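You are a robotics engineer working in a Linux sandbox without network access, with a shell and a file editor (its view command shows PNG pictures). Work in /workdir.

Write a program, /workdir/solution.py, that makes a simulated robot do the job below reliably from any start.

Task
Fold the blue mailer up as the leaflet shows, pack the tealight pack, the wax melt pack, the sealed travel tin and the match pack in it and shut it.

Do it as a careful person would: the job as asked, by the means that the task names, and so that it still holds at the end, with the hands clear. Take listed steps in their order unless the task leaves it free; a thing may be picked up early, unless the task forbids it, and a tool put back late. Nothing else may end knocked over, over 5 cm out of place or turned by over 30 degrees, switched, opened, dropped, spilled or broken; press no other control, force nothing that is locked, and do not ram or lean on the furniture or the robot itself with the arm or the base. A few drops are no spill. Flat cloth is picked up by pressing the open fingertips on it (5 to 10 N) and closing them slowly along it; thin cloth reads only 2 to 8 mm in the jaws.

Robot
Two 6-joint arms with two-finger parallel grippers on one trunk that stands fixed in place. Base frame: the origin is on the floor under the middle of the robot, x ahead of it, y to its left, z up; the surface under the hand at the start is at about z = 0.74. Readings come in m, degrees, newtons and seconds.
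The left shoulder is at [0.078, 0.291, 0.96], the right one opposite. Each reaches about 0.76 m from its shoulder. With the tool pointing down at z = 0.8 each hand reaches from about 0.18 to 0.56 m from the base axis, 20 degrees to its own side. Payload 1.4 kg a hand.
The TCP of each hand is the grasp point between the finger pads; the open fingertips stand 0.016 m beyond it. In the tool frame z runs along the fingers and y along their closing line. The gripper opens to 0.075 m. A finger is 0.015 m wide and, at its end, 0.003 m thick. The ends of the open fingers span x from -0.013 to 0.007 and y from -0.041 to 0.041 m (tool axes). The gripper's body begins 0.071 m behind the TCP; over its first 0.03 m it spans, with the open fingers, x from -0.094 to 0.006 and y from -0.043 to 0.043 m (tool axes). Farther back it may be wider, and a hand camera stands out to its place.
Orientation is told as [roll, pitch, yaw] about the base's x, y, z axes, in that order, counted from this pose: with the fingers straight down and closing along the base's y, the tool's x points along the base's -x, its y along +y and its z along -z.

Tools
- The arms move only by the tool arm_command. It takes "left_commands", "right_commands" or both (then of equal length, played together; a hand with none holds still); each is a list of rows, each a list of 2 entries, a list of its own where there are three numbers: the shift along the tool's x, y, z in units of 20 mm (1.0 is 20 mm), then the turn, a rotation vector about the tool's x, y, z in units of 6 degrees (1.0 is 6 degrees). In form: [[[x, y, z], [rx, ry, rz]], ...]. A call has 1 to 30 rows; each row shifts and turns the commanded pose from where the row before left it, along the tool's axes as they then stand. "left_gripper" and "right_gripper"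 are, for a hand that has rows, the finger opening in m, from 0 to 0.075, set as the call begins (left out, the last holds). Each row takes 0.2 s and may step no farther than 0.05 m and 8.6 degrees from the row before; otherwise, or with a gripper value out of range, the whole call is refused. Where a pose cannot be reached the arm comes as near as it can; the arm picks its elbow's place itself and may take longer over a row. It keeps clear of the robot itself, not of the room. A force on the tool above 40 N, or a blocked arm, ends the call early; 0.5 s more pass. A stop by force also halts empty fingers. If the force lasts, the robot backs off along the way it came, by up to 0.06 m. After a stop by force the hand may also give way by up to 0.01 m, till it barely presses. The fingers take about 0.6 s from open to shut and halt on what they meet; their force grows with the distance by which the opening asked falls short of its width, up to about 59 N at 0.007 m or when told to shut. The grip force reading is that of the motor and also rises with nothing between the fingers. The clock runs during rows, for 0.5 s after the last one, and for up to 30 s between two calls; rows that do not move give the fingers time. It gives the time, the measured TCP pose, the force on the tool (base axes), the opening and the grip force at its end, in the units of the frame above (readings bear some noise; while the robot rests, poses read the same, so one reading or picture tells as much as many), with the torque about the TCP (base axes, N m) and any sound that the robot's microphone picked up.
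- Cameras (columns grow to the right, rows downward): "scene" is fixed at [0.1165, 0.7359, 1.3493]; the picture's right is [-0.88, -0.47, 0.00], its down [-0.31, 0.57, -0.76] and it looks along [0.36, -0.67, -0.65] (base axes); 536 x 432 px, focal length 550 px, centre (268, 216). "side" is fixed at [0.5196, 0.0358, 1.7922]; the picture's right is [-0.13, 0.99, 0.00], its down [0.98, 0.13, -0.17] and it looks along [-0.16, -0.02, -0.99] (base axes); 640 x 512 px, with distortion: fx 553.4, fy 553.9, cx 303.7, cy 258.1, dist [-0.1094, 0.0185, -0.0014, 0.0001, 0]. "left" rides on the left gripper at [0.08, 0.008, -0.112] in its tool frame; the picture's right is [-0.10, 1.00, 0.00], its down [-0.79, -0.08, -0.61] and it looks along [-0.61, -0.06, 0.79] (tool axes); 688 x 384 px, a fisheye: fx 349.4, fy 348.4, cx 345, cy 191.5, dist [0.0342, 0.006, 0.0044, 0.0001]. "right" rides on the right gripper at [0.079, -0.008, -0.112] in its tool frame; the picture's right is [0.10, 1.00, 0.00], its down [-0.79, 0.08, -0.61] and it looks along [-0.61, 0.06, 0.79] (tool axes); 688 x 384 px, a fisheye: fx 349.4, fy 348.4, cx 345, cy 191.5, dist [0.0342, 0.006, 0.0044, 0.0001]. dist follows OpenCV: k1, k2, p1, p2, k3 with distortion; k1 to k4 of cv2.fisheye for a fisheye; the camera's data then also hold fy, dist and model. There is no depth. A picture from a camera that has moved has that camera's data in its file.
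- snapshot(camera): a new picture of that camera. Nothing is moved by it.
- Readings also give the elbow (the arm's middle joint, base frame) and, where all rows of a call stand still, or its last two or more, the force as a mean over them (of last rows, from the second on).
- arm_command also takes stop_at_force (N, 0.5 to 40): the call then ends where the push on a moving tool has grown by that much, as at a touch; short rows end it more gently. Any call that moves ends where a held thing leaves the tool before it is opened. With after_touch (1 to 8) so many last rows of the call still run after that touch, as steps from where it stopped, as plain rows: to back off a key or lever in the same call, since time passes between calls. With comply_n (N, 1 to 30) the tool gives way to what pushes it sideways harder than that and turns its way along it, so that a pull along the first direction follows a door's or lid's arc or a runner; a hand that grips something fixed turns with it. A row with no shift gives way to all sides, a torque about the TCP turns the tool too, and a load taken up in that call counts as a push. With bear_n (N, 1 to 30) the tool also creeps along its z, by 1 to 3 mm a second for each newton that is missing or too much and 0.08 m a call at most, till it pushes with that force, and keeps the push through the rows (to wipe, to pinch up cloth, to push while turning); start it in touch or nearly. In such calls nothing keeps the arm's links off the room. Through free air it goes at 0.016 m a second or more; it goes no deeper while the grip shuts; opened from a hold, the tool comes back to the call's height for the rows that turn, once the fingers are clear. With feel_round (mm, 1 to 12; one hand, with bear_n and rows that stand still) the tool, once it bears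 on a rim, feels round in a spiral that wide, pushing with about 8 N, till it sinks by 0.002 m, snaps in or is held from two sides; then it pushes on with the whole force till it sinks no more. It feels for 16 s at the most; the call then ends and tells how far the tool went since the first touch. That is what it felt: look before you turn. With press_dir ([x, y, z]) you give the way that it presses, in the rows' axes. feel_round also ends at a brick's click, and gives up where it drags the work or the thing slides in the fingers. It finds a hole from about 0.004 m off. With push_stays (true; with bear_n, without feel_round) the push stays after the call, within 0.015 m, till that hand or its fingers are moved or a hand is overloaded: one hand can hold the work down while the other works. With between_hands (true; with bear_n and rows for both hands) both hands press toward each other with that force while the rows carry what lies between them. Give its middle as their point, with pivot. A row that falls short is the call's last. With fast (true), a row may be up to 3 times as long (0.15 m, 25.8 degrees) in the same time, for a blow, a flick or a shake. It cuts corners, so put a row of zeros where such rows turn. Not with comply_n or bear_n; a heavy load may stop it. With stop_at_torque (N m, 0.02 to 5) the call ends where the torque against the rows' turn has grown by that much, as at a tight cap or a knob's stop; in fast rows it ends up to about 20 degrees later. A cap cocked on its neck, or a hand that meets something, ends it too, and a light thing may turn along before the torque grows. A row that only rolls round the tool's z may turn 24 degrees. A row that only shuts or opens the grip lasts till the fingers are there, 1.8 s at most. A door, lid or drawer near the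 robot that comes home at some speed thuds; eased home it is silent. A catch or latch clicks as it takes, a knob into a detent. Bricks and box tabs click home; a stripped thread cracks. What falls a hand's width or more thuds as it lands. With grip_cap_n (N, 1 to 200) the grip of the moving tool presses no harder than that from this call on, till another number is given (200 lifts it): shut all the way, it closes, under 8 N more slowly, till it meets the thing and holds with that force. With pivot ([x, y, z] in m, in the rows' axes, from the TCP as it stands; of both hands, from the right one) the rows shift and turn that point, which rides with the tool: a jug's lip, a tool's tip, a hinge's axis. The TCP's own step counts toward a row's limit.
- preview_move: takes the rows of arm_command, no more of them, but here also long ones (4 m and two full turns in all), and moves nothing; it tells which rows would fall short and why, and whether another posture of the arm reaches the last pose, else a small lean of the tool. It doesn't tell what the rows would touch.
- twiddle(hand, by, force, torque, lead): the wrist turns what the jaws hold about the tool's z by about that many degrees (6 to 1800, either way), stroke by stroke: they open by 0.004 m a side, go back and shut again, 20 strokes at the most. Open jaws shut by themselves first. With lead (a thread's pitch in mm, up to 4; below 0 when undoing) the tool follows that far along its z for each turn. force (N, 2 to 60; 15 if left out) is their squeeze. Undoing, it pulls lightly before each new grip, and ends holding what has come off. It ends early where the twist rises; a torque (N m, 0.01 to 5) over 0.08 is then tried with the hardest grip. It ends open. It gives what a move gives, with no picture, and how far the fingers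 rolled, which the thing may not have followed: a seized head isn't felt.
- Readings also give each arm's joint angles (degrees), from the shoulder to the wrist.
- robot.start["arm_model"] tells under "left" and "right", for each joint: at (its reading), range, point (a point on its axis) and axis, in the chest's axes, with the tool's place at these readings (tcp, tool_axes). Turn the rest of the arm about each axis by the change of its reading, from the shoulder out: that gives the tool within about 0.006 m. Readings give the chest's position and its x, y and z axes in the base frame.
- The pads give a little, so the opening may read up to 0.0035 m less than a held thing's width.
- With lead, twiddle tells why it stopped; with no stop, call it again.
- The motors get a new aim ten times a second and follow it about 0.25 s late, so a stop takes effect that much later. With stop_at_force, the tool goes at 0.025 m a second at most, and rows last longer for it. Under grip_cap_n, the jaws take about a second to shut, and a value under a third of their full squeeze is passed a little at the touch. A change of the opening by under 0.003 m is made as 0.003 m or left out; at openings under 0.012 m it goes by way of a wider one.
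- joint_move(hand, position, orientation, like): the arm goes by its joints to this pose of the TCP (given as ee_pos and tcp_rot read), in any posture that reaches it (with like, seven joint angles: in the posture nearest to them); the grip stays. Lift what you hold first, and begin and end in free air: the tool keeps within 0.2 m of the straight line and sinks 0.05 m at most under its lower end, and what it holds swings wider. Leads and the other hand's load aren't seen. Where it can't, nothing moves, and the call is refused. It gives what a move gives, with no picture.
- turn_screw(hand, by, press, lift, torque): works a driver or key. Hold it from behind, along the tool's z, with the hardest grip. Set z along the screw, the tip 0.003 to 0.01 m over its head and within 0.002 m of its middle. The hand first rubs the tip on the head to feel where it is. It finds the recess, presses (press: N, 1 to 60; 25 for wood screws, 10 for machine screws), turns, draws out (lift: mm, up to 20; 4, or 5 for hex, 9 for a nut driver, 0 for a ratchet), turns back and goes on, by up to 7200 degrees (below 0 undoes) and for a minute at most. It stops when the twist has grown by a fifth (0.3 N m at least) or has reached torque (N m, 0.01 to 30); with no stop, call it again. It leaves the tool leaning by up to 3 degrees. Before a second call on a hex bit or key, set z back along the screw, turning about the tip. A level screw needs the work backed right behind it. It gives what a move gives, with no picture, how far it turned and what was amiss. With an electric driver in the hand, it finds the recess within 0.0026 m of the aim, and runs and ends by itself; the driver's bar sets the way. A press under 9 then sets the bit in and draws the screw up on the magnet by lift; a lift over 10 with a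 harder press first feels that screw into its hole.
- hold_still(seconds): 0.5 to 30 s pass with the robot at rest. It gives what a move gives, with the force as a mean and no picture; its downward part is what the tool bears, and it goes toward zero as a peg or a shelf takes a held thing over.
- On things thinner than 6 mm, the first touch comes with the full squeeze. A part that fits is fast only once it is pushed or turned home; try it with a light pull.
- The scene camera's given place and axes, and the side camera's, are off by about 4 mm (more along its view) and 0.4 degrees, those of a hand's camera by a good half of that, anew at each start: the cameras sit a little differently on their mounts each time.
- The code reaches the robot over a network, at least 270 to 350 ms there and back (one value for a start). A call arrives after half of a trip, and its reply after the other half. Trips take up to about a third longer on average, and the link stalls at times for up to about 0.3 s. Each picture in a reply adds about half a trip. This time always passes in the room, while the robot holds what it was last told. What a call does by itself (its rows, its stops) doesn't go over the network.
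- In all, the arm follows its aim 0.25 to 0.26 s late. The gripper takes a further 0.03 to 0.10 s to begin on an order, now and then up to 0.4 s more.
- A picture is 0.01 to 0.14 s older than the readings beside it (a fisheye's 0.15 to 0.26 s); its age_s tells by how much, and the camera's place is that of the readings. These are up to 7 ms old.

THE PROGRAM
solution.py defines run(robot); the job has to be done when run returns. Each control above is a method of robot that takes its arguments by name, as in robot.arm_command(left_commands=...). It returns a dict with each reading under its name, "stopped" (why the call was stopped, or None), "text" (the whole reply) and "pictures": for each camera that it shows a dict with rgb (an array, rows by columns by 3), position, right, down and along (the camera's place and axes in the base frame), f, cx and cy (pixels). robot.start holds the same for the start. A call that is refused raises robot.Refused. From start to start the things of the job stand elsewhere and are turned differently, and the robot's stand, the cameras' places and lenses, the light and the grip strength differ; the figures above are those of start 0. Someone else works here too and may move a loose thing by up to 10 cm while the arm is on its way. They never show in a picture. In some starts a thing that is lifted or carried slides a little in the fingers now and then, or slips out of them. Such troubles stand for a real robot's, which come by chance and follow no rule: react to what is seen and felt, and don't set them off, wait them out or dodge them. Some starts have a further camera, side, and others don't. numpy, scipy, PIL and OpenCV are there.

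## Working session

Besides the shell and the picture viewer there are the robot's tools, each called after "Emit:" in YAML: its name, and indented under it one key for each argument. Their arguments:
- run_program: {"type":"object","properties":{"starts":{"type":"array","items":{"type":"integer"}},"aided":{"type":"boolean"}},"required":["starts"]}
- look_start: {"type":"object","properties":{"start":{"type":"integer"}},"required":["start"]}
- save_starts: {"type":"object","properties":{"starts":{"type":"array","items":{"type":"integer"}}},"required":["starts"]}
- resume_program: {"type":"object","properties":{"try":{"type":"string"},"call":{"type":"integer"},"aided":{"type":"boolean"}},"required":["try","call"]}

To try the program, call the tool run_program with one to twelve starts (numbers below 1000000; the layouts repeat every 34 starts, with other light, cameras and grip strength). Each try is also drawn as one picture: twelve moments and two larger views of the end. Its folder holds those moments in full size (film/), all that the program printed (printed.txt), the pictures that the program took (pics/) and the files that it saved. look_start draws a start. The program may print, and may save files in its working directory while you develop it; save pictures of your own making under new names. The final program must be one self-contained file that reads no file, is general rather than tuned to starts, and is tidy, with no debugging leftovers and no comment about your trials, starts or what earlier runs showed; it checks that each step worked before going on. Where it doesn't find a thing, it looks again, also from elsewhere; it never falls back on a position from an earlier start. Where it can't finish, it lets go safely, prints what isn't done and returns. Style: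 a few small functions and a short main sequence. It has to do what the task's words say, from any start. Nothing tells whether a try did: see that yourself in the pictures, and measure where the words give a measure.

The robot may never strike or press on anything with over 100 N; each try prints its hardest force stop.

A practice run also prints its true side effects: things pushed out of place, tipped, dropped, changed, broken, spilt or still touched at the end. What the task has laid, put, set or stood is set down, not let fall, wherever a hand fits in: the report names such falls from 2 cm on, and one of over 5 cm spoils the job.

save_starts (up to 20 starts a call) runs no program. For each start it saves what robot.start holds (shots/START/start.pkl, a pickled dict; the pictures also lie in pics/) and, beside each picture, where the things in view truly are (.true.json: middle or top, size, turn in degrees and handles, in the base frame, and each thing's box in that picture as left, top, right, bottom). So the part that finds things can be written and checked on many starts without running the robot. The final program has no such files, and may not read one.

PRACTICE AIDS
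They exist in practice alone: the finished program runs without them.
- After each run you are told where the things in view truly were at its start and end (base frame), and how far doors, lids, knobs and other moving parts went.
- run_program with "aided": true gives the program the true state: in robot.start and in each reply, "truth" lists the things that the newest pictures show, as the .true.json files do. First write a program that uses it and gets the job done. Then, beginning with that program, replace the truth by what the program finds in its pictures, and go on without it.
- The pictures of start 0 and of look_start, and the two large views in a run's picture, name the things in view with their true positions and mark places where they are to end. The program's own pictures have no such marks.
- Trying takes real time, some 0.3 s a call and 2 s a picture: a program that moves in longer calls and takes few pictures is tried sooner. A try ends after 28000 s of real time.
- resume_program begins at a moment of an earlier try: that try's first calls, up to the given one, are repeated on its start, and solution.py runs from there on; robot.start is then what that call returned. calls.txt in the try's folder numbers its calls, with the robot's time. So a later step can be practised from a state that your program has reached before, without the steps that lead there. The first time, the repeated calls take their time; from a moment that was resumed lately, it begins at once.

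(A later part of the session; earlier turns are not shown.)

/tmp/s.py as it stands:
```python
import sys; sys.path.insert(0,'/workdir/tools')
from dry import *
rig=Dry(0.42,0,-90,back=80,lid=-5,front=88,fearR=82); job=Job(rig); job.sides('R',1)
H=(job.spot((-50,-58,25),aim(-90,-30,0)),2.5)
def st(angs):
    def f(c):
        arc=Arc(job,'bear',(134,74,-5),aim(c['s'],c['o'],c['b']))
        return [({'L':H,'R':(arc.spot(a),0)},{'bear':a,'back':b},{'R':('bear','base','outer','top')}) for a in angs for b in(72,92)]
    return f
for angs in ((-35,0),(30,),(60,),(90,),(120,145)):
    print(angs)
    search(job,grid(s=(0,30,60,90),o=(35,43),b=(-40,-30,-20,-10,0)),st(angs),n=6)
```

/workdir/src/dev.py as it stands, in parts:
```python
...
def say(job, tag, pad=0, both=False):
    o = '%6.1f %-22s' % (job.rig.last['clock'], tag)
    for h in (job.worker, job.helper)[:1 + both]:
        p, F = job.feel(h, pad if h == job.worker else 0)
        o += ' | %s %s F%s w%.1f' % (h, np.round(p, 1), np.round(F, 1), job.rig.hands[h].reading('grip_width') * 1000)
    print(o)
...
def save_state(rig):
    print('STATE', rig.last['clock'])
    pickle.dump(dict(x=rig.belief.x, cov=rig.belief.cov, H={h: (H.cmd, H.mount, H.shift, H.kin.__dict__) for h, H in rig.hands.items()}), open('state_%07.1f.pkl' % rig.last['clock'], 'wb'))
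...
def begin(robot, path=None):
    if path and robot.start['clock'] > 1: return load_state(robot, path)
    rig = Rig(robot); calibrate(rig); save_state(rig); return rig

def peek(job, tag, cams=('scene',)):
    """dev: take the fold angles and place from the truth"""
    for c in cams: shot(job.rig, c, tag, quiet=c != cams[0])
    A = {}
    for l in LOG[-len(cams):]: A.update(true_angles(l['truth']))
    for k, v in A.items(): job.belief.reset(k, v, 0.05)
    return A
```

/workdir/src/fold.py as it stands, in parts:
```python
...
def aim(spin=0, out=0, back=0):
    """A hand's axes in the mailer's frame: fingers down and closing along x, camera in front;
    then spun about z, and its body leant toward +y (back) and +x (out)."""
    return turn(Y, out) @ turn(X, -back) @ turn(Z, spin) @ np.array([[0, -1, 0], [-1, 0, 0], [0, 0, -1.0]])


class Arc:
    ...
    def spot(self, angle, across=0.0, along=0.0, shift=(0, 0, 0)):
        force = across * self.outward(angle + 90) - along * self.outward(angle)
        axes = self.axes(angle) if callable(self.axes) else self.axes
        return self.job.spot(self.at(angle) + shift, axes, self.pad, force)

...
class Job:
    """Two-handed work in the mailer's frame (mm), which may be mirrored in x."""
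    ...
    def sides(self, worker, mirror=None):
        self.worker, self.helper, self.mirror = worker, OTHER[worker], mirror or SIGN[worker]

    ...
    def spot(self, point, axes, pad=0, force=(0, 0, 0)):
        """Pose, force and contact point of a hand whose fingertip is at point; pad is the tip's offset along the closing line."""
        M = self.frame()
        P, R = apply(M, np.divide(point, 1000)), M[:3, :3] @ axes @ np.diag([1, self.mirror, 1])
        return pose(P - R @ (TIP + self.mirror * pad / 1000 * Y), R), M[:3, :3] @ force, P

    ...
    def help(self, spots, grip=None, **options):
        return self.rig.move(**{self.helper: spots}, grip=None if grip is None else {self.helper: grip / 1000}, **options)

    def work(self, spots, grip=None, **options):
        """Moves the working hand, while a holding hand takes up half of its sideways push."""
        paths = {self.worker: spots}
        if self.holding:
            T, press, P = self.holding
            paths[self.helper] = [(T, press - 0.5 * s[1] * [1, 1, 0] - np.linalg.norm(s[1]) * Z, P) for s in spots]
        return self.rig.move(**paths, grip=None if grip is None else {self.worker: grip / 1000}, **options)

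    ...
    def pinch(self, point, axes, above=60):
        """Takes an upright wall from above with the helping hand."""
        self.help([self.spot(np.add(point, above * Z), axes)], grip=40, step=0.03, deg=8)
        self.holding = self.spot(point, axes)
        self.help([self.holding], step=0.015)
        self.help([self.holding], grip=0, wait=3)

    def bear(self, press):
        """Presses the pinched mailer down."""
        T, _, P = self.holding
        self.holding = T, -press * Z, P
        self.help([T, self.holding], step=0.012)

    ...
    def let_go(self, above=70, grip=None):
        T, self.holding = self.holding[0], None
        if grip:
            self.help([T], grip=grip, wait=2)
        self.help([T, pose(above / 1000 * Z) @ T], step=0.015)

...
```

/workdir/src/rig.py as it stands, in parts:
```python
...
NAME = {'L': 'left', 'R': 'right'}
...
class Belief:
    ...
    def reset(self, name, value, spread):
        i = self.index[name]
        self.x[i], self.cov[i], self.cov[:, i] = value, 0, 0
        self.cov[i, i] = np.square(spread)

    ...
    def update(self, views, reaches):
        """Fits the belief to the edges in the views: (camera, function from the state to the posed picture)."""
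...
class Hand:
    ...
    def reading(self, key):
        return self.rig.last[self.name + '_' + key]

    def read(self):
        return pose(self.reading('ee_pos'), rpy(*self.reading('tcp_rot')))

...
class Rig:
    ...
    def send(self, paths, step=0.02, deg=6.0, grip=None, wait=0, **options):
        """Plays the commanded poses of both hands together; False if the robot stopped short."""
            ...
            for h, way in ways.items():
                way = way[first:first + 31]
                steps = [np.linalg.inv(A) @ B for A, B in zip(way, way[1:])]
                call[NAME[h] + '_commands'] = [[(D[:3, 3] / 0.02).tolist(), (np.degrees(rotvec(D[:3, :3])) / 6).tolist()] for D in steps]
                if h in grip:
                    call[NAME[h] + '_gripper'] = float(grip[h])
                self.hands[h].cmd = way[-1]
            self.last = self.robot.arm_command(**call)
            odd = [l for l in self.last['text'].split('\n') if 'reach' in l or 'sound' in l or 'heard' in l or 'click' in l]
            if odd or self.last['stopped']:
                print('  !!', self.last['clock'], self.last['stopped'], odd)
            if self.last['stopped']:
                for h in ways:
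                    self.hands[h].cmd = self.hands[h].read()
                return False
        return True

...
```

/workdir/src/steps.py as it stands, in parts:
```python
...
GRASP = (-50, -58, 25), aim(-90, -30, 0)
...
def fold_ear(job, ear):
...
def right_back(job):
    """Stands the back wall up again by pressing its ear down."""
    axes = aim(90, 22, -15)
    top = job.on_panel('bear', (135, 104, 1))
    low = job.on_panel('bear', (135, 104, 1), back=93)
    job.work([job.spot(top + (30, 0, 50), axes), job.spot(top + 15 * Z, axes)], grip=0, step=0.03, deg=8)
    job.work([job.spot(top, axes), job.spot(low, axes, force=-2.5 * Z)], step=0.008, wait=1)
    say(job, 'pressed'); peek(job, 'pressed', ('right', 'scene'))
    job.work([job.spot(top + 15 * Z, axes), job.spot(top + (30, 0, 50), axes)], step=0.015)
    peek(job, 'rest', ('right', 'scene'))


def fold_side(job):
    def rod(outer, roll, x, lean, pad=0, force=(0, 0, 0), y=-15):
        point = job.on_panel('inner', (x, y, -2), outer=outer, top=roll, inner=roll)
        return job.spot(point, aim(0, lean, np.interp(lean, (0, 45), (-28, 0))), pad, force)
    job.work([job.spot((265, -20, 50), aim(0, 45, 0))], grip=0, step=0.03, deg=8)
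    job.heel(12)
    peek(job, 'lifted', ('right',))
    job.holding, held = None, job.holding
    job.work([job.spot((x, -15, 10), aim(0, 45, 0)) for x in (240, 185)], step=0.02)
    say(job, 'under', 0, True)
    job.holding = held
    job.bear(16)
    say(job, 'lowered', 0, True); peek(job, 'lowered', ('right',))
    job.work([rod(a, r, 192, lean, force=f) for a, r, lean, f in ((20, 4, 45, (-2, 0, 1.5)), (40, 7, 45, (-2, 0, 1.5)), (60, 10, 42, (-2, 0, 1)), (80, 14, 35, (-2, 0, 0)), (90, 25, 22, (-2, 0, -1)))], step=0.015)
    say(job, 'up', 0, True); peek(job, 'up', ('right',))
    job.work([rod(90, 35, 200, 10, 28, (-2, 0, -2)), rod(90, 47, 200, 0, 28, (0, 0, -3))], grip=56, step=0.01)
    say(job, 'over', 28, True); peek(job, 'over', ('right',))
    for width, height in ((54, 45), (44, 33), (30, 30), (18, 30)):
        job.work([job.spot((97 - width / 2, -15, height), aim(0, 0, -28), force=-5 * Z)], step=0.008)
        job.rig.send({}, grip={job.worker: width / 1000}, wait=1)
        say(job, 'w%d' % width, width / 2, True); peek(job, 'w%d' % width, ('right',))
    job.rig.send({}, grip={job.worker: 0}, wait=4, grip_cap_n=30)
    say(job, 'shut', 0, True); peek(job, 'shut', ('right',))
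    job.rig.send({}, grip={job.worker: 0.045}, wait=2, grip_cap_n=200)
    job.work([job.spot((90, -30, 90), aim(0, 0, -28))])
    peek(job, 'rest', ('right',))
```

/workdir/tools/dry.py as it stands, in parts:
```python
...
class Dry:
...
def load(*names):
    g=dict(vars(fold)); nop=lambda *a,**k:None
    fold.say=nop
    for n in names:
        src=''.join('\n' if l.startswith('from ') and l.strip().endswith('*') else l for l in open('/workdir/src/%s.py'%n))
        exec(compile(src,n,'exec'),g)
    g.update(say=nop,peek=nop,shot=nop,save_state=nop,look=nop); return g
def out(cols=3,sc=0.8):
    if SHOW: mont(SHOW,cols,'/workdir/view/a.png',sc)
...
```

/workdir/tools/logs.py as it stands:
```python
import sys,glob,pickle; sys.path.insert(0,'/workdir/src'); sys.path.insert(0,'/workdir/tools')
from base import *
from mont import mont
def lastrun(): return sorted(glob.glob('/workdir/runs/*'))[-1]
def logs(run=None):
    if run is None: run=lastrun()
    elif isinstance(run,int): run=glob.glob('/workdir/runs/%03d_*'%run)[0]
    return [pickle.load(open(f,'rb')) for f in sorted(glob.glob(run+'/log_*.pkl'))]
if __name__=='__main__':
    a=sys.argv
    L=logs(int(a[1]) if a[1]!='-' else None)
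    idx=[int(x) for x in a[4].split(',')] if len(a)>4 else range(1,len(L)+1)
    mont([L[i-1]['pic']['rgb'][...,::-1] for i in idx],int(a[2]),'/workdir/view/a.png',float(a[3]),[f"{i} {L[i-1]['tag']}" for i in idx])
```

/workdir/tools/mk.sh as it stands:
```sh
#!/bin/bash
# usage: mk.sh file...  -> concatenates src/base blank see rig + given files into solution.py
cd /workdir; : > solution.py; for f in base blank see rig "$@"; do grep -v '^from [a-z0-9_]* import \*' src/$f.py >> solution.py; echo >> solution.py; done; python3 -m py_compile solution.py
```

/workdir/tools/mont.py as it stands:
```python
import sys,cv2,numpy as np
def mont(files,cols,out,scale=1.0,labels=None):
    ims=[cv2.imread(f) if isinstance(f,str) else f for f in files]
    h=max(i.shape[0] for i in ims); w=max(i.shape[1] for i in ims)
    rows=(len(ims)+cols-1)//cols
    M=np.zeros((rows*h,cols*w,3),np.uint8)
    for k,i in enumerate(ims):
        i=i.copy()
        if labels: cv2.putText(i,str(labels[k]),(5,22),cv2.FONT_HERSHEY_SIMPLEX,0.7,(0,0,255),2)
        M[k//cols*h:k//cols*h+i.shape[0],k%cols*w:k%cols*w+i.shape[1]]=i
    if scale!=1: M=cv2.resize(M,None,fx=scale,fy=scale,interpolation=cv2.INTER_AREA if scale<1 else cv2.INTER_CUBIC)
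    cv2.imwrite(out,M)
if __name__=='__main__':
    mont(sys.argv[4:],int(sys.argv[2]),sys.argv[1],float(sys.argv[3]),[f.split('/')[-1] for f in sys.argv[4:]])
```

View /workdir/view/a.png

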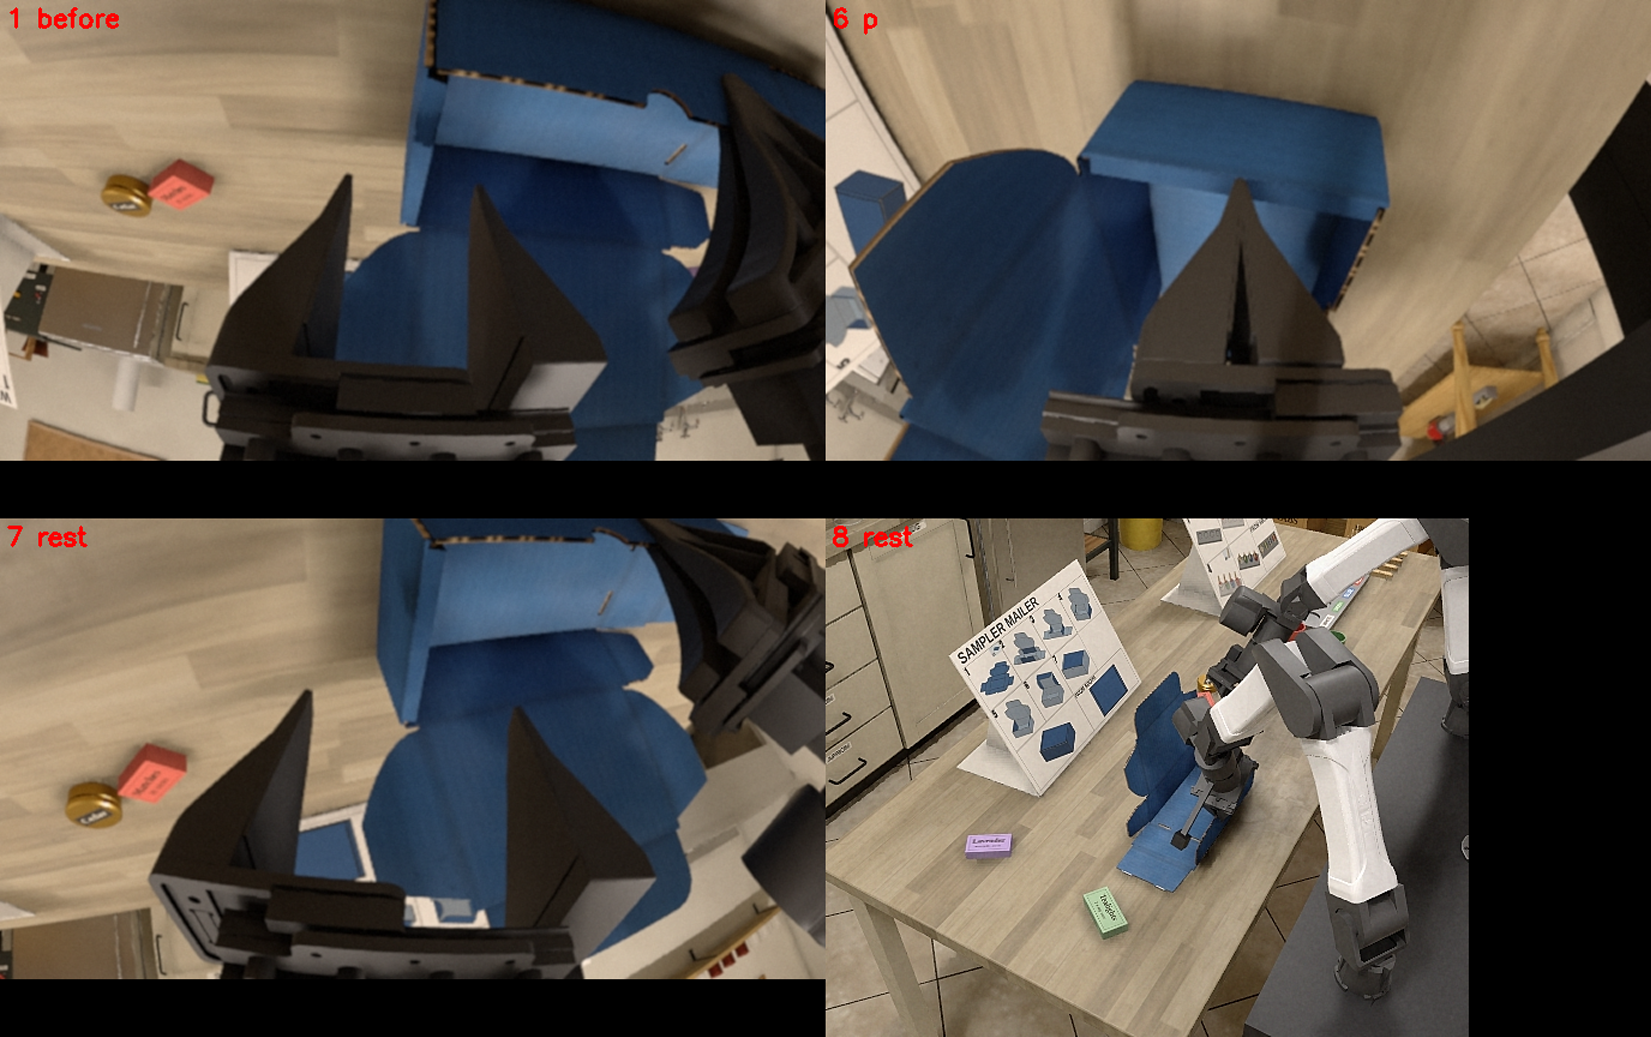

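```bash
cd /workdir; sed -n 130,145p runs/034_start14/calls.txt
python3 - <<'EOF'
s=open('src/rig.py').read()
s=s.replace("if 'reach' in l or 'sound' in l or 'heard' in l or 'click' in l]","if not l.startswith(('clock', 'left', 'right', 'chest', 'stopped'))]")
open('src/rig.py','w').write(s)
EOF
cat > src/e1.py <<'EOF'
def run(robot):
    print([l for l in robot.start['text'].split('\n') if not l.startswith(('clock', 'left_', 'right_', 'chest'))], list(robot.start))
    rig = begin(robot, '/workdir/runs/034_start14/state_00247.0.pkl'); job = Job(rig); job.sides('R', 1)
    job.belief.reset('place', [0.426, 0.003, -np.pi / 2], 0.001)
    job.holding = None
    axes = aim(0, 0, -28)
    peek(job, 'start', ('right',))
    job.work([job.spot((90, -15, 22), axes)], step=0.015)
    for cap in (4, 10, 30, 60):
        rig.send({}, grip={'R': 0}, wait=5, grip_cap_n=cap)
        say(job, 'cap %d' % cap); peek(job, 'p', ('right',)); print(rig.hands['R'].reading('finger_force'))
        job.work([job.spot((90, -15, 22), axes, force=-min(cap * 1.6, 22) * Z)], step=0.008, wait=1)
        say(job, 'down'); peek(job, 'p', ('right',))
        rig.send({}, grip={'R': 0.03}, wait=2, grip_cap_n=200) if cap == 60 else None
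        job.work([job.spot((90, -15, 22), axes)], step=0.008)
        rig.send({}, grip={'R': 0.03}, wait=2, grip_cap_n=200)
        peek(job, 'open', ('right',))
EOF
tools/mk.sh dev fold steps e1
```

```text
130 232.1 s arm_command
131 232.5 s snapshot
132 233.9 s arm_command
133 235.2 s arm_command
134 235.6 s snapshot
135 236.8 s arm_command
136 238.2 s arm_command
137 238.5 s snapshot
138 239.7 s arm_command
139 241.0 s arm_command
140 241.3 s snapshot
141 243.3 s arm_command
142 243.6 s snapshot
143 245.3 s arm_command
144 247.0 s arm_command
145 247.2 s snapshot
```

Emit:
resume_program:
  try: "034_start14"
  call: 145
  aided: true

```text
start 14: the program ran to its end; ended at 301 s after 31 calls; force stops 0; side effects: sampler box front is still touched; picture: runs/036_start14/film.png
truly, at the start (base frame, m): blue mailer middle [0.435, -0.082, 0.741], turned 2.0 degrees; tealight pack middle [0.445, 0.307, 0.749], turned 145.0 degrees; blue mailer inside top [0.435, -0.078, 0.743], turned 2.0 degrees; wax melt pack middle [0.692, 0.286, 0.749], turned -147.0 degrees; sealed travel tin middle [0.583, -0.344, 0.75], turned 106.0 degrees; match pack middle [0.487, -0.296, 0.748], turned 131.0 degrees; blue votive cup middle [0.39, -0.51, 0.766], turned -90.0 degrees; green votive cup middle [0.39, -0.61, 0.766], turned -90.0 degrees; white votive cup middle [0.49, -0.51, 0.766], turned -90.0 degrees; red votive cup middle [0.49, -0.61, 0.766], turned -90.0 degrees; blue mailer left lid wing middle [0.325, 0.09, 0.741], turned to 0.0 degrees (shut 90.0, open 0.0); blue mailer left back ear middle [0.316, 0.001, 0.741], turned to 0.0 degrees (shut 90.0, open 0.0); blue mailer lid middle [0.429, 0.093, 0.741], turned to -0.0 degrees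 (shut 90.0, open 0.0); blue mailer left inner wall middle [0.249, -0.089, 0.741], turned to -0.0 degrees (shut 90.0, open 0.0); blue mailer left wall top middle [0.281, -0.088, 0.741], turned to -0.0 degrees (shut 90.0, open 0.0); blue mailer tuck flap middle [0.426, 0.175, 0.741], turned to -0.0 degrees (shut 90.0, open 0.0)
truly, at the end (base frame, m): blue mailer middle [0.427, 0.003, 0.742], turned -90.0 degrees; tealight pack middle [0.445, 0.307, 0.749], turned 145.0 degrees; blue mailer inside top [0.431, 0.003, 0.743], turned -90.0 degrees; wax melt pack middle [0.692, 0.286, 0.749], turned -147.0 degrees; sealed travel tin middle [0.583, -0.344, 0.75], turned 106.0 degrees; match pack middle [0.56, -0.277, 0.748], turned 130.0 degrees; blue mailer right front ear middle [0.394, -0.087, 0.769], turned to 89.5 degrees (shut 90.0, open 0.0); blue mailer right outer wall middle [0.427, -0.091, 0.771], turned to 89.6 degrees (shut 90.0, open 0.0); blue mailer right inner wall middle [0.427, -0.084, 0.772], turned to 99.9 degrees (shut 90.0, open 0.0); blue mailer right wall top middle [0.427, -0.087, 0.8], turned to 79.3 degrees (shut 90.0, open 0.0); blue mailer front wall middle [0.368, 0.003, 0.77], turned to 90.0 degrees (shut 90.0, open 0.0); blue mailer right back ear middle [0.462, -0.087, 0.771], turned to 89.5 degrees (shut 90.0, open 0.0); blue mailer left front ear middle [0.367, 0.119, 0.769], turned to -0.9 degrees (shut 90.0, open 0.0); blue mailer left outer wall middle [0.427, 0.125, 0.742], turned to 0.8 degrees (shut 90.0, open 0.0); blue mailer back wall middle [0.488, 0.003, 0.771], turned to 85.9 degrees (shut 90.0, open 0.0); blue mailer left wall top middle [0.427, 0.158, 0.742], turned to 1.3 degrees (shut 90.0, open 0.0)
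truly, parts that move: blue mailer left lid wing turns from 90 (shut) to 0 (open) degrees: 0 at the start, 0 to 0 on the way, 0 at the end; blue mailer left back ear turns from 90 (shut) to 0 (open) degrees: 0 at the start, 0 to 0 on the way, 0 at the end; blue mailer lid turns from 90 (shut) to 0 (open) degrees: -0 at the start, -0 to -0 on the way, -0 at the end; blue mailer left inner wall turns from 90 (shut) to 0 (open) degrees: -0 at the start, -0 to -0 on the way, -0 at the end; blue mailer left wall top turns from 90 (shut) to 0 (open) degrees: -0 at the start, -0 to 1.3 on the way, 1.3 at the end; blue mailer tuck flap turns from 90 (shut) to 0 (open) degrees: -0 at the start, -0 to -0 on the way, -0 at the end; blue mailer right wall top turns from 90 (shut) to 0 (open) degrees: 69.6 at the start, 68.7 to 79.3 on the way, 79.3 at the end; blue mailer front wall turns from 90 (shut) to 0 (open) degrees: 89.9 at the start, 89.9 to 90 on the way, 90 at the end
['taken'] ['stopped', 'text', 'clock', 'left_ee_pos', 'left_tcp_rot', 'left_wrist_force', 'left_torque', 'left_grip_width', 'left_finger_force', 'left_joint angles', 'left_elbow', 'right_ee_pos', 'right_tcp_rot', 'right_wrist_force', 'right_torque', 'right_grip_width', 'right_finger_force', 'right_joint angles', 'right_elbow', 'chest position', 'chest axes', 'taken', 'truth', 'pictures', 'arm_model']
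  #1 start M[426   3 742] y-90.0 t0 topR=70 front=90 fearR=90 innerR=109 outerR=90 bearR=90
 254.1 cap 4                  | R [ 92.1 -15.5  23.8] F[-0.5  0.6 -1.5] w9.1
  #2 p M[427   3 742] y-90.0 t0 innerR=111 fearR=90 outerR=90 topR=69 bearR=90 front=90 back=86
8.0
 256.8 down                   | R [ 91.3 -15.6  22.4] F[-0.2  0.6 -6.7] w9.1
  #3 p M[427   3 741] y-90.0 t0 innerR=107 fearR=90 outerR=90 topR=74 bearR=90 front=90 back=86
  #4 open M[427   3 742] y-90.0 t0 innerR=104 fearR=90 outerR=90 topR=75 bearR=90 front=90 back=86
 264.6 cap 10                 | R [ 92.1 -14.6  23.1] F[-0.3  0.3 -0.8] w8.7
  #5 p M[427   3 742] y-90.0 t0 innerR=104 outerR=90 fearR=90 topR=76 bearR=90 front=90 back=86
30.4
 268.0 down                   | R [ 91.  -16.2  21.4] F[ -0.3   0.9 -15.6] w8.7
  #6 p M[427   3 741] y-90.0 t0 innerR=104 outerR=90 fearR=90 topR=76 bearR=90 front=90 back=86
  #7 open M[427   3 741] y-90.0 t0 innerR=103 outerR=90 fearR=90 topR=76 bearR=90 front=90 back=86
 276.1 cap 30                 | R [ 91.9 -14.8  23.2] F[-0.3  0.3 -0.9] w8.7
  #8 p M[427   3 742] y-90.0 t0 innerR=103 outerR=90 fearR=90 topR=78 bearR=90 front=90 back=86
32.1
 280.4 down                   | R [ 89.5 -16.9  20.6] F[ -0.3   1.1 -21.1] w8.7
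  #9 p M[427   3 741] y-90.0 t0 innerR=103 outerR=90 fearR=90 topR=78 bearR=90 front=90 back=86
  #10 open M[427   3 742] y-90.0 t0 innerR=102 outerR=90 fearR=90 topR=78 bearR=90 front=90 back=86
 289.1 cap 60                 | R [ 91.7 -14.6  23.2] F[-0.2  0.2 -0.7] w8.7
  #11 p M[427   3 742] y-90.0 t0 innerR=102 outerR=90 fearR=90 topR=79 bearR=90 front=90 back=86
50.0
 293.4 down                   | R [ 90.1 -16.5  20.8] F[ -0.3   1.1 -21.2] w8.7
  #12 p M[427   3 741] y-90.0 t0 innerR=102 outerR=90 fearR=90 topR=79 bearR=90 front=90 back=86
  #13 open M[427   3 742] y-90.0 t0 fearR=90 outerR=90 innerR=100 topR=79 front=90 bearR=90 back=86
```

```bash
cd /workdir
python3 - <<'EOF'
s=open('src/steps.py').read()
a=s.index("    job.rig.send({}, grip={job.worker: 0}, wait=4, grip_cap_n=30)")
s=s[:a]+'''    seat_tabs(job)


def seat_tabs(job):
    axes, cam = aim(0, 0, -28), (NAME[job.worker],)
    job.work([job.spot((90, -15, 24), axes)], step=0.008)
    job.rig.send({}, grip={job.worker: 0}, wait=5, grip_cap_n=4)
    say(job, 'shut'); peek(job, 'shut', cam)
    job.work([job.spot((90, -15, 22), axes, force=-12 * Z)], step=0.008, wait=1)
    say(job, 'down'); peek(job, 'down', cam)
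    job.work([job.spot((90, -15, 20), axes)], step=0.008)
    job.rig.send({}, grip={job.worker: 0.035}, wait=2, grip_cap_n=200)
    job.work([job.spot((90, -10, 80), axes)])
    job.work([job.spot((89, -10, 70), axes)], grip=5, wait=2)
    for f in (8, 16):
        job.work([job.spot((89, -10, 63), axes), job.spot((89, -10, 61), axes, force=-f * Z)], step=0.008, wait=1)
        say(job, 'ridge'); peek(job, 'ridge', cam)
    job.work([job.spot((89, -10, 66), axes), job.spot((120, -30, 110), axes)], step=0.015)
    peek(job, 'rest', cam)
'''
s=s.replace("('right',)","(NAME[job.worker],)").replace("('right', 'scene')","(NAME[job.worker], 'scene')")
s=s.replace("((54, 45), (44, 33), (30, 30), (18, 30))","((54, 45), (44, 33), (28, 28))")
s=s.replace("force=-5 * Z)], step=0.008)\n        job.rig.send","force=-3 * Z)], step=0.008)\n        job.rig.send")
s+='''

def swap(job):
    """The working hand takes over the front wall, and the other hand becomes the worker."""
    job.let_go(70, grip=40)
    job.help([job.spot((-170, -40, 110), aim(-60, -30, 0))], step=0.03, deg=8)
    job.sides(job.helper)
    peek(job, 'free')
    job.pinch(*GRASP)
    job.bear(10)
'''
open('src/steps.py','w').write(s)
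EOF
cat > src/e1.py <<'EOF'
def run(robot):
    rig = begin(robot, '/workdir/runs/034_start14/state_00247.0.pkl'); job = Job(rig); job.sides('R', 1)
    job.belief.reset('place', [0.426, 0.003, -np.pi / 2], 0.001)
    job.holding = job.spot(*GRASP, force=-12 * Z)
    stage(job)

def stage(job):
    seat_tabs(job)
    swap(job)
    peek(job, 'swapped'); save_state(job.rig)
    fold_ear(job, 'bear'); fold_ear(job, 'fear'); right_back(job); save_state(job.rig)
    fold_side(job); save_state(job.rig)
EOF
cat > /tmp/d.py <<'EOF'
import sys; sys.path.insert(0,'/workdir/tools')
from dry import *
g=load('steps','e1'); rig=Dry(0.426,0.002,-90,back=86,lid=-5,bearL=-12,bearR=90,fearR=90,front=90,outerR=90,topR=80,innerR=100); job=Job(rig); job.sides('R',1); rig.draw={}
g.update(say=lambda *a:0)
rig.on=False; job.pinch(*g['GRASP']); job.work([job.spot((90,-30,90),aim(0,0,-28))],grip=45); rig.on=True; rig.n=0
g['stage'](job); out()
EOF
python3 /tmp/d.py | sed 's/[LR] front:f=0(@0)//' | grep -v '^ *[0-9]* [a-z_]*:[0-9]* *$'; tools/mk.sh dev fold steps e1
```

```text
 1 seat_tabs:145  LR=49(rail/f+1@0) cmdLR=49(rail/f+1@0)
 2 seat_tabs:148  R bearR:f=9(@0) R fearR:f=0(@0) R innerR:f=0(@0) R outerR:f=0(@0) R topR:f=0(@0)
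 3 seat_tabs:150  R bearR:f=9(@0) R fearR:f=0(@0) R innerR:f=0(@0) R outerR:f=0(@0) R topR:f=0(@0)
 5 seat_tabs:153  R innerR:f=6(@0) R outerR:f=7(@0) R topR:f=5(@0)
 6 seat_tabs:155  R fearR:f=9(@1) R innerR:f=0(@0) R outerR:f=0(@0) R topR:f=0(@0)
 7 seat_tabs:155  R fearR:f=9(@1) R innerR:f=0(@0) R outerR:f=0(@0) R topR:f=0(@0)
 8 seat_tabs:157  R innerR:f=2(@0) R outerR:f=3(@0) R topR:f=1(@0)
13 swap:167 R innerR:f=7(@0) R topR:f=7(@0)
14 swap:167 R fearR:f=11(@0)  R innerR:f=7(@0) R topR:f=7(@0)
15 swap:168 R fearR:f=11(@0)  R innerR:f=7(@0) R topR:f=7(@0)
16 fold_ear:98 L bearL:f=10(@1) L wingL:rail=9(@1) R fearR:f=11(@0)  R innerR:f=7(@0) R topR:f=7(@0)
17 fold_ear:100 L bearL:f=0(@1) L outerL:f=11(@3) R fearR:f=11(@0)  R innerR:f=7(@0) R topR:f=7(@0)
18 fold_ear:100 L bearL:f=0(@0) L outerL:f=11(@0) R fearR:f=11(@0)  R innerR:f=7(@0) R topR:f=7(@0)
19 fold_ear:100 L base:f=12(@3) L bearL:f=0(@0) L outerL:f=12(@0) LR=44(rail/rail@4) R fearR:f=11(@0)  R innerR:f=7(@0) R topR:f=7(@0)
20 fold_ear:100 L base:f=11(@0) L bearL:f=0(@0) LR=36(rail/rail@1) R fearR:f=11(@0)  R innerR:f=7(@0) R topR:f=7(@0) cmdLR=50(rail/rail@1)
21 fold_ear:102 L base:f=12(@0) L outerL:f=11(@2) LR=50(rail/rail@0) R fearR:f=11(@0)  R innerR:f=7(@0) R topR:f=7(@0)
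22 fold_ear:98 L fearL:f=11(@1) R fearR:f=11(@0)  R innerR:f=7(@0) R topR:f=7(@0)
23 fold_ear:100 L fearL:f=0(@1) L outerL:f=8(@2) R fearR:f=11(@0)  R innerR:f=7(@0) R topR:f=7(@0)
24 fold_ear:100 L base:f=9(@4) L fearL:f=0(@0) L outerL:f=8(@0) R fearR:f=11(@0)  R innerR:f=7(@0) R topR:f=7(@0)
25 fold_ear:100 L base:f=8(@0) L fearL:f=0(@0) L front:f=7(@3) L outerL:f=9(@0) LR=36(rail/rail@3) R fearR:f=11(@0)  R innerR:f=7(@0) R topR:f=7(@0)
26 fold_ear:102 L base:f=8(@0) L fearL:f=9(@0) L outerL:f=8(@1) R fearR:f=11(@0)  R innerR:f=7(@0) R topR:f=7(@0)
27 right_back:112 L bearL:f=12(@1) LR=50(rail/rail@1) R fearR:f=11(@0)  R innerR:f=7(@0) R topR:f=7(@0)
28 right_back:113 L bearL:f=0(@0) LR=46(rail/rail@0) R fearR:f=11(@0)  R innerR:f=7(@0) R topR:f=7(@0)
29 right_back:115 L bearL:f=12(@0) LR=50(rail/rail@0) R fearR:f=11(@0)  R innerR:f=7(@0) R topR:f=7(@0)
30 fold_side:123 R fearR:f=11(@0)  R innerR:f=7(@0) R topR:f=7(@0)
31 fold_side:124 R fearR:f=11(@0)  R innerR:f=7(@0) R topR:f=7(@0)
32 fold_side:127 L innerL:f=5(@1)
33 fold_side:130 R fearR:f=11(@0)  R innerR:f=7(@0) R topR:f=7(@0)
34 fold_side:132 R fearR:f=11(@0)  R innerR:f=7(@0) R topR:f=7(@0)
35 fold_side:134 L fearL:f=12(@1) LR=28(f-1/rail@1) R fearR:f=11(@0)  R innerR:f=7(@0) R topR:f=7(@0)
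36 fold_side:137 L fearL:f=0(@0) LR=24(f-1/rail@0) R fearR:f=11(@0)  R innerR:f=7(@0) R topR:f=7(@0)
37 fold_side:137 L fearL:f=3(@0) LR=32(f-1/rail@0) R fearR:f=11(@0)  R innerR:f=7(@0) R topR:f=7(@0)
38 fold_side:137 L fearL:f=6(@0) LR=46(f-1/rail@0) R fearR:f=11(@0)  R innerR:f=7(@0) R topR:f=7(@0)
39 seat_tabs:145 L bearL:f=12(@0) L fearL:f=5(@0) R fearR:f=11(@0)  R innerR:f=7(@0) R topR:f=7(@0)
40 seat_tabs:148 L bearL:f=10(@0) L fearL:f=0(@0) R fearR:f=11(@0)  R innerR:f=7(@0) R topR:f=7(@0)
41 seat_tabs:150 L bearL:f=9(@0) L fearL:f=0(@0) R fearR:f=11(@0)  R innerR:f=7(@0) R topR:f=7(@0)
42 seat_tabs:152 L fearL:f=9(@0) R fearR:f=11(@0)  R innerR:f=7(@0) R topR:f=7(@0)
43 seat_tabs:153 R fearR:f=11(@0)  R innerR:f=7(@0) R topR:f=7(@0)
44 seat_tabs:155 L fearL:f=10(@1) R fearR:f=11(@0)  R innerR:f=7(@0) R topR:f=7(@0)
45 seat_tabs:155 L fearL:f=10(@1) R fearR:f=11(@0)  R innerR:f=7(@0) R topR:f=7(@0)
46 seat_tabs:157 R fearR:f=11(@0)  R innerR:f=7(@0) R topR:f=7(@0)
```

Emit:
resume_program:
  try: "034_start14"
  call: 145
  aided: true

```text
start 14: the program ran to its end; ended at 393 s after 84 calls; force stops 0; side effects: sampler box front is still touched; sampler box left inner is still touched; picture: runs/037_start14/film.png
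truly, at the start (base frame, m): blue mailer middle [0.435, -0.082, 0.741], turned 2.0 degrees; tealight pack middle [0.445, 0.307, 0.749], turned 145.0 degrees; blue mailer inside top [0.435, -0.078, 0.743], turned 2.0 degrees; wax melt pack middle [0.692, 0.286, 0.749], turned -147.0 degrees; sealed travel tin middle [0.583, -0.344, 0.75], turned 106.0 degrees; match pack middle [0.487, -0.296, 0.748], turned 131.0 degrees; blue votive cup middle [0.39, -0.51, 0.766], turned -90.0 degrees; green votive cup middle [0.39, -0.61, 0.766], turned -90.0 degrees; white votive cup middle [0.49, -0.51, 0.766], turned -90.0 degrees; red votive cup middle [0.49, -0.61, 0.766], turned -90.0 degrees; blue mailer left lid wing middle [0.325, 0.09, 0.741], turned to 0.0 degrees (shut 90.0, open 0.0); blue mailer left back ear middle [0.316, 0.001, 0.741], turned to 0.0 degrees (shut 90.0, open 0.0); blue mailer lid middle [0.429, 0.093, 0.741], turned to -0.0 degrees (shut 90.0, open 0.0); blue mailer left inner wall middle [0.249, -0.089, 0.741], turned to -0.0 degrees (shut 90.0, open 0.0); blue mailer left wall top middle [0.281, -0.088, 0.741], turned to -0.0 degrees (shut 90.0, open 0.0); blue mailer tuck flap middle [0.426, 0.175, 0.741], turned to -0.0 degrees (shut 90.0, open 0.0)
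truly, at the end (base frame, m): blue mailer middle [0.434, 0.001, 0.741], turned -90.0 degrees; tealight pack middle [0.445, 0.307, 0.749], turned 145.0 degrees; blue mailer inside top [0.438, 0.001, 0.743], turned -90.0 degrees; wax melt pack middle [0.692, 0.286, 0.749], turned -147.0 degrees; sealed travel tin middle [0.583, -0.344, 0.75], turned 106.0 degrees; match pack middle [0.56, -0.277, 0.748], turned 130.0 degrees; blue mailer left inner wall middle [0.434, 0.118, 0.821], turned to 1.6 degrees (shut 90.0, open 0.0); blue mailer front wall middle [0.375, 0.001, 0.77], turned to 90.1 degrees (shut 90.0, open 0.0); blue mailer right inner wall middle [0.433, -0.085, 0.772], turned to 98.9 degrees (shut 90.0, open 0.0); blue mailer right outer wall middle [0.433, -0.092, 0.771], turned to 89.6 degrees (shut 90.0, open 0.0); blue mailer right wall top middle [0.433, -0.089, 0.8], turned to 80.3 degrees (shut 90.0, open 0.0); blue mailer left wall top middle [0.434, 0.129, 0.791], turned to 56.2 degrees (shut 90.0, open 0.0); blue mailer left front ear middle [0.401, 0.093, 0.769], turned to 86.9 degrees (shut 90.0, open 0.0); blue mailer left lid wing middle [0.5, 0.104, 0.858], turned to 0.0 degrees (shut 90.0, open 0.0); blue mailer left outer wall middle [0.434, 0.113, 0.765], turned to 52.0 degrees (shut 90.0, open 0.0); blue mailer left back ear middle [0.467, 0.093, 0.77], turned to 86.4 degrees (shut 90.0, open 0.0)
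truly, parts that move: blue mailer left lid wing turns from 90 (shut) to 0 (open) degrees: 0 at the start, 0 to 0 on the way, 0 at the end; blue mailer left back ear turns from 90 (shut) to 0 (open) degrees: 0 at the start, -11.8 to 153.8 on the way, 86.4 at the end; blue mailer lid turns from 90 (shut) to 0 (open) degrees: -0 at the start, -5.3 to -0 on the way, -5.3 at the end; blue mailer left inner wall turns from 90 (shut) to 0 (open) degrees: -0 at the start, -0 to 12.9 on the way, 1.6 at the end; blue mailer left wall top turns from 90 (shut) to 0 (open) degrees: -0 at the start, -0 to 96.4 on the way, 56.2 at the end; blue mailer tuck flap turns from 90 (shut) to 0 (open) degrees: -0 at the start, -0 to -0 on the way, -0 at the end; blue mailer right wall top turns from 90 (shut) to 0 (open) degrees: 69.6 at the start, 68.6 to 80.3 on the way, 80.3 at the end; blue mailer front wall turns from 90 (shut) to 0 (open) degrees: 89.9 at the start, 89.9 to 90.8 on the way, 90.1 at the end
 w2.3
 345.5 lowered                | L [186.4 -14.2   8.1] F[-0.5  0.4  0.1] w0.0 | R [-51.5 -59.9  26.3] F[  0.9   1.4 -17.2] w2.3
  #21 lowered M[433   1 742] y-90.0 t0 innerL=8 fearR=90 topL=9 front=90 innerR=99 outerR=90 topR=80 outerL=16 fearL=86 bearL=82
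 349.8 up                     | L [ 68.8 -12.5  88.5] F[-2.4  0.2 -1. ] w0.0 | R [-50.8 -60.2  26.2] F[  2.    1.6 -19.2] w2.3
  #22 up M[433   1 742] y-90.0 t0 innerL=13 fearR=90 topL=37 front=90 innerR=99 outerR=90 topR=80 fearL=90 outerL=90 bearL=90
 352.4 over                   | L [ 45.5 -15.   63.9] F[ 0.5  0.5 -2.9] w55.9 | R [-52.8 -59.1  25.9] F[  1.2   1.8 -20.3] w2.3
  #23 over M[433   1 741] y-90.0 t0 innerL=12 topL=87 fearR=90 fearL=89 outerL=83 front=90 innerR=99 outerR=90 topR=80 bearL=89
 355.5 w54                    | L [ 46.8 -14.3  61.3] F[ -2.3   4.7 -12.7] w55.9 | R [-51.7 -59.9  25.9] F[  1.2   1.9 -20.1] w2.3
  #24 w54 M[433   1 741] y-90.0 t0 innerL=10 topL=91 fearR=90 fearL=89 outerL=84 front=90 innerR=99 outerR=90 topR=80 bearL=89
 359.4 w44                    | L [ 56.5 -14.7  60.3] F[ -3.8   8.1 -19.8] w44.8 | R [-51.7 -59.7  25.9] F[  1.1   1.8 -20.1] w2.3
  #25 w44 M[433   1 741] y-90.0 t0 innerL=9 topL=94 fearR=90 fearL=89 outerL=84 front=90 innerR=99 outerR=90 topR=80 bearL=89
 362.6 w28                    | L [ 68.9 -15.1  61.1] F[ -4.1  10.  -23.4] w28.1 | R [-51.8 -59.6  25.8] F[  1.1   1.8 -20. ] w2.3
  #26 w28 M[433   1 741] y-90.0 t0 topL=94 innerL=7 fearR=90 fearL=89 outerL=87 front=90 innerR=99 outerR=90 topR=80 bearL=89
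 371.1 shut                   | L [ 83.8 -14.2  62.8] F[ -3.9  11.6 -23.1] w19.8
  #27 shut M[433   1 741] y-90.0 t0 topL=93 innerL=6 fearR=90 fearL=90 outerL=90 front=90 innerR=99 outerR=90 topR=80 bearL=90
 374.1 down                   | L [ 84.3 -15.7  58.7] F[ -3.7  11.4 -34.4] w18.6
  #28 down M[433   1 741] y-90.0 t0 topL=93 innerL=6 fearR=90 fearL=90 outerL=90 front=90 innerR=99 outerR=90 topR=80 bearL=90
 384.8 ridge                  | L [88.5 -9.  64. ] F[-0.2  1.2 -9.6] w6.1
  #29 ridge M[434   1 741] y-90.0 t0 innerL=9 topL=96 fearR=90 fearL=88 outerL=71 front=90 innerR=99 outerR=90 topR=80 bearL=88
 389.6 ridge                  | L [ 87.8 -10.2  63.5] F[ -0.2   1.5 -17.7] w6.1
  #30 ridge M[434   1 741] y-90.0 t0 innerL=10 topL=96 fearR=90 fearL=88 outerL=71 front=90 innerR=99 outerR=90 topR=80 bearL=88
  #31 rest M[434   1 741] y-90.0 t0 fearR=90 innerL=2 front=90 innerR=99 outerR=90 topR=80 topL=56 fearL=87 outerL=52
STATE 392.9
```

```bash
cd /workdir; head -42 runs/037_start14/printed.txt | cut -c1-170; python3 tools/logs.py - 2 1.2 22,23,24,26
```

```text
 254.2 shut                   | R [ 91.7 -14.9  24.5] F[-0.3 -0.  -0.4] w9.9
  #1 shut M[427   3 742] y-90.0 t0 innerR=110 fearR=90 outerR=90 topR=69 bearR=90 front=91 back=86
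  !! 257.2 None ['heard: click, click']
 257.2 down                   | R [ 91.3 -19.9  14.9] F[ 0.5 -0.7 -8.1] w9.5
  #2 down M[427   3 742] y-90.0 t0 fearR=90 outerR=90 innerR=100 topR=80 front=91 bearR=90 back=88
 267.1 ridge                  | R [ 88.1 -12.4  62.6] F[-0.4  1.6 -9.3] w4.9
  #3 ridge M[427   3 741] y-90.0 t0 topR=80 innerR=99 outerR=90 front=91 fearR=90 bearR=90 back=88
 271.8 ridge                  | R [ 87.9 -12.9  62.1] F[ -0.4   1.8 -16.9] w4.9
  #4 ridge M[427   3 741] y-90.0 t0 topR=80 innerR=99 outerR=90 front=91 fearR=90 bearR=90 back=88
  #5 rest M[427   3 742] y-90.0 t0 front=91 topR=80 fearR=90 outerR=90 innerR=99 bearR=90
  #6 free M[427   3 741] y-90.0 t0 topR=80 fearR=90 outerR=90 innerR=99 bearR=90
  #7 swapped M[434   3 742] y-90.0 t0 fearR=90 front=90 innerR=99 outerR=90 topR=80 bearR=90
STATE 290.2
  #8 ready M[434   3 742] y-90.0 t0 bearL=-12 fearR=90 front=90 innerR=99 outerR=90 topR=80 bearR=90
 297.1 bear 10>17.8 T1.0      | L [130.   53.   12.9] F[ 0.7 -1.   1.1] w0.0
 300.2 bear 70>68.9 T0.5      | L [109.7  24.9  19.7] F[ 0.4 -1.6  1.6] w0.0
 303.9 bear 130>130.8 T1.8    | L [66.1 23.  21.3] F[-1.1  1.4 -1.6] w0.0
 305.5 bear 145>156.2 T1.9    | L [51.3 36.7 27.2] F[-1.1  1.5 -1.5] w0.0
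  #9 pushed M[434   3 742] y-90.0 t0 bearL=154 fearR=90 front=90 back=89 innerR=99 outerR=90 topR=80 bearR=90
  #11 rest M[434   3 742] y-90.0 t0 fearR=90 front=90 innerR=99 outerR=90 topR=80 bearL=82
  #12 ready M[434   3 742] y-90.0 t0 fearR=90 front=90 innerR=99 outerR=90 topR=80 bearL=82
 317.9 fear 35>43.9 T1.9      | L [122.2 -36.   18.8] F[-0.7  1.8 -1.3] w0.0
 320.8 fear 95>104.1 T1.5     | L [ 85.7 -15.4  19.6] F[-1.5  0.6 -1.6] w0.0
 323.0 fear 145>151.1 T0.6    | L [ 54.1 -31.6  15.7] F[-0.6 -0.3 -0.5] w0.0
  #13 pushed M[435   2 742] y-90.0 t0 fearL=161 fearR=90 front=90 innerR=99 outerR=90 topR=80 bearL=82 back=89
  #15 rest M[435   2 742] y-90.0 t0 fearR=90 front=90 innerR=99 outerR=90 topR=80 fearL=86 bearR=90
 330.9 pressed                | L [96.6 11.9 44.6] F[-0.3  0.9 -3.4] w0.0
  #16 pressed M[435   2 741] y-90.0 t0 bearL=83 fearR=90 fearL=86 front=90 innerR=99 outerR=90 topR=80
  #18 rest M[435   2 742] y-90.0 t0 fearR=90 front=90 innerR=99 outerR=90 topR=80 bearL=82 fearL=86
STATE 334.1
  #20 lifted M[427  -3 772] y-90.0 t11 fearR=90 front=90 innerR=99 outerR=90 topR=80 back=90 fearL=86
 342.9 under                  | L [186.1 -13.9   8.2] F[-0.4  0.3  0.1] w0.0 | R [-61.8 -62.4  49.7] F[-0.5 -0.5  2.3] w2.3
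 345.5 lowered                | L [186.4 -14.2   8.1] F[-0.5  0.4  0.1] w0.0 | R [-51.5 -59.9  26.3] F[  0.9   1.4 -17.2] w2.3
  #21 lowered M[433   1 742] y-90.0 t0 innerL=8 fearR=90 topL=9 front=90 innerR=99 outerR=90 topR=80 outerL=16 fearL=86 bearL=82
 349.8 up                     | L [ 68.8 -12.5  88.5] F[-2.4  0.2 -1. ] w0.0 | R [-50.8 -60.2  26.2] F[  2.    1.6 -19.2] w2.3
  #22 up M[433   1 742] y-90.0 t0 innerL=13 fearR=90 topL=37 front=90 innerR=99 outerR=90 topR=80 fearL=90 outerL=90 bearL=90
 352.4 over                   | L [ 45.5 -15.   63.9] F[ 0.5  0.5 -2.9] w55.9 | R [-52.8 -59.1  25.9] F[  1.2   1.8 -20.3] w2.3
  #23 over M[433   1 741] y-90.0 t0 innerL=12 topL=87 fearR=90 fearL=89 outerL=83 front=90 innerR=99 outerR=90 topR=80 bearL=89
 355.5 w54                    | L [ 46.8 -14.3  61.3] F[ -2.3   4.7 -12.7] w55.9 | R [-51.7 -59.9  25.9] F[  1.2   1.9 -20.1] w2.3
  #24 w54 M[433   1 741] y-90.0 t0 innerL=10 topL=91 fearR=90 fearL=89 outerL=84 front=90 innerR=99 outerR=90 topR=80 bearL=89
 359.4 w44                    | L [ 56.5 -14.7  60.3] F[ -3.8   8.1 -19.8] w44.8 | R [-51.7 -59.7  25.9] F[  1.1   1.8 -20.1] w2.3
  #25 w44 M[433   1 741] y-90.0 t0 innerL=9 topL=94 fearR=90 fearL=89 outerL=84 front=90 innerR=99 outerR=90 topR=80 bearL=89
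```

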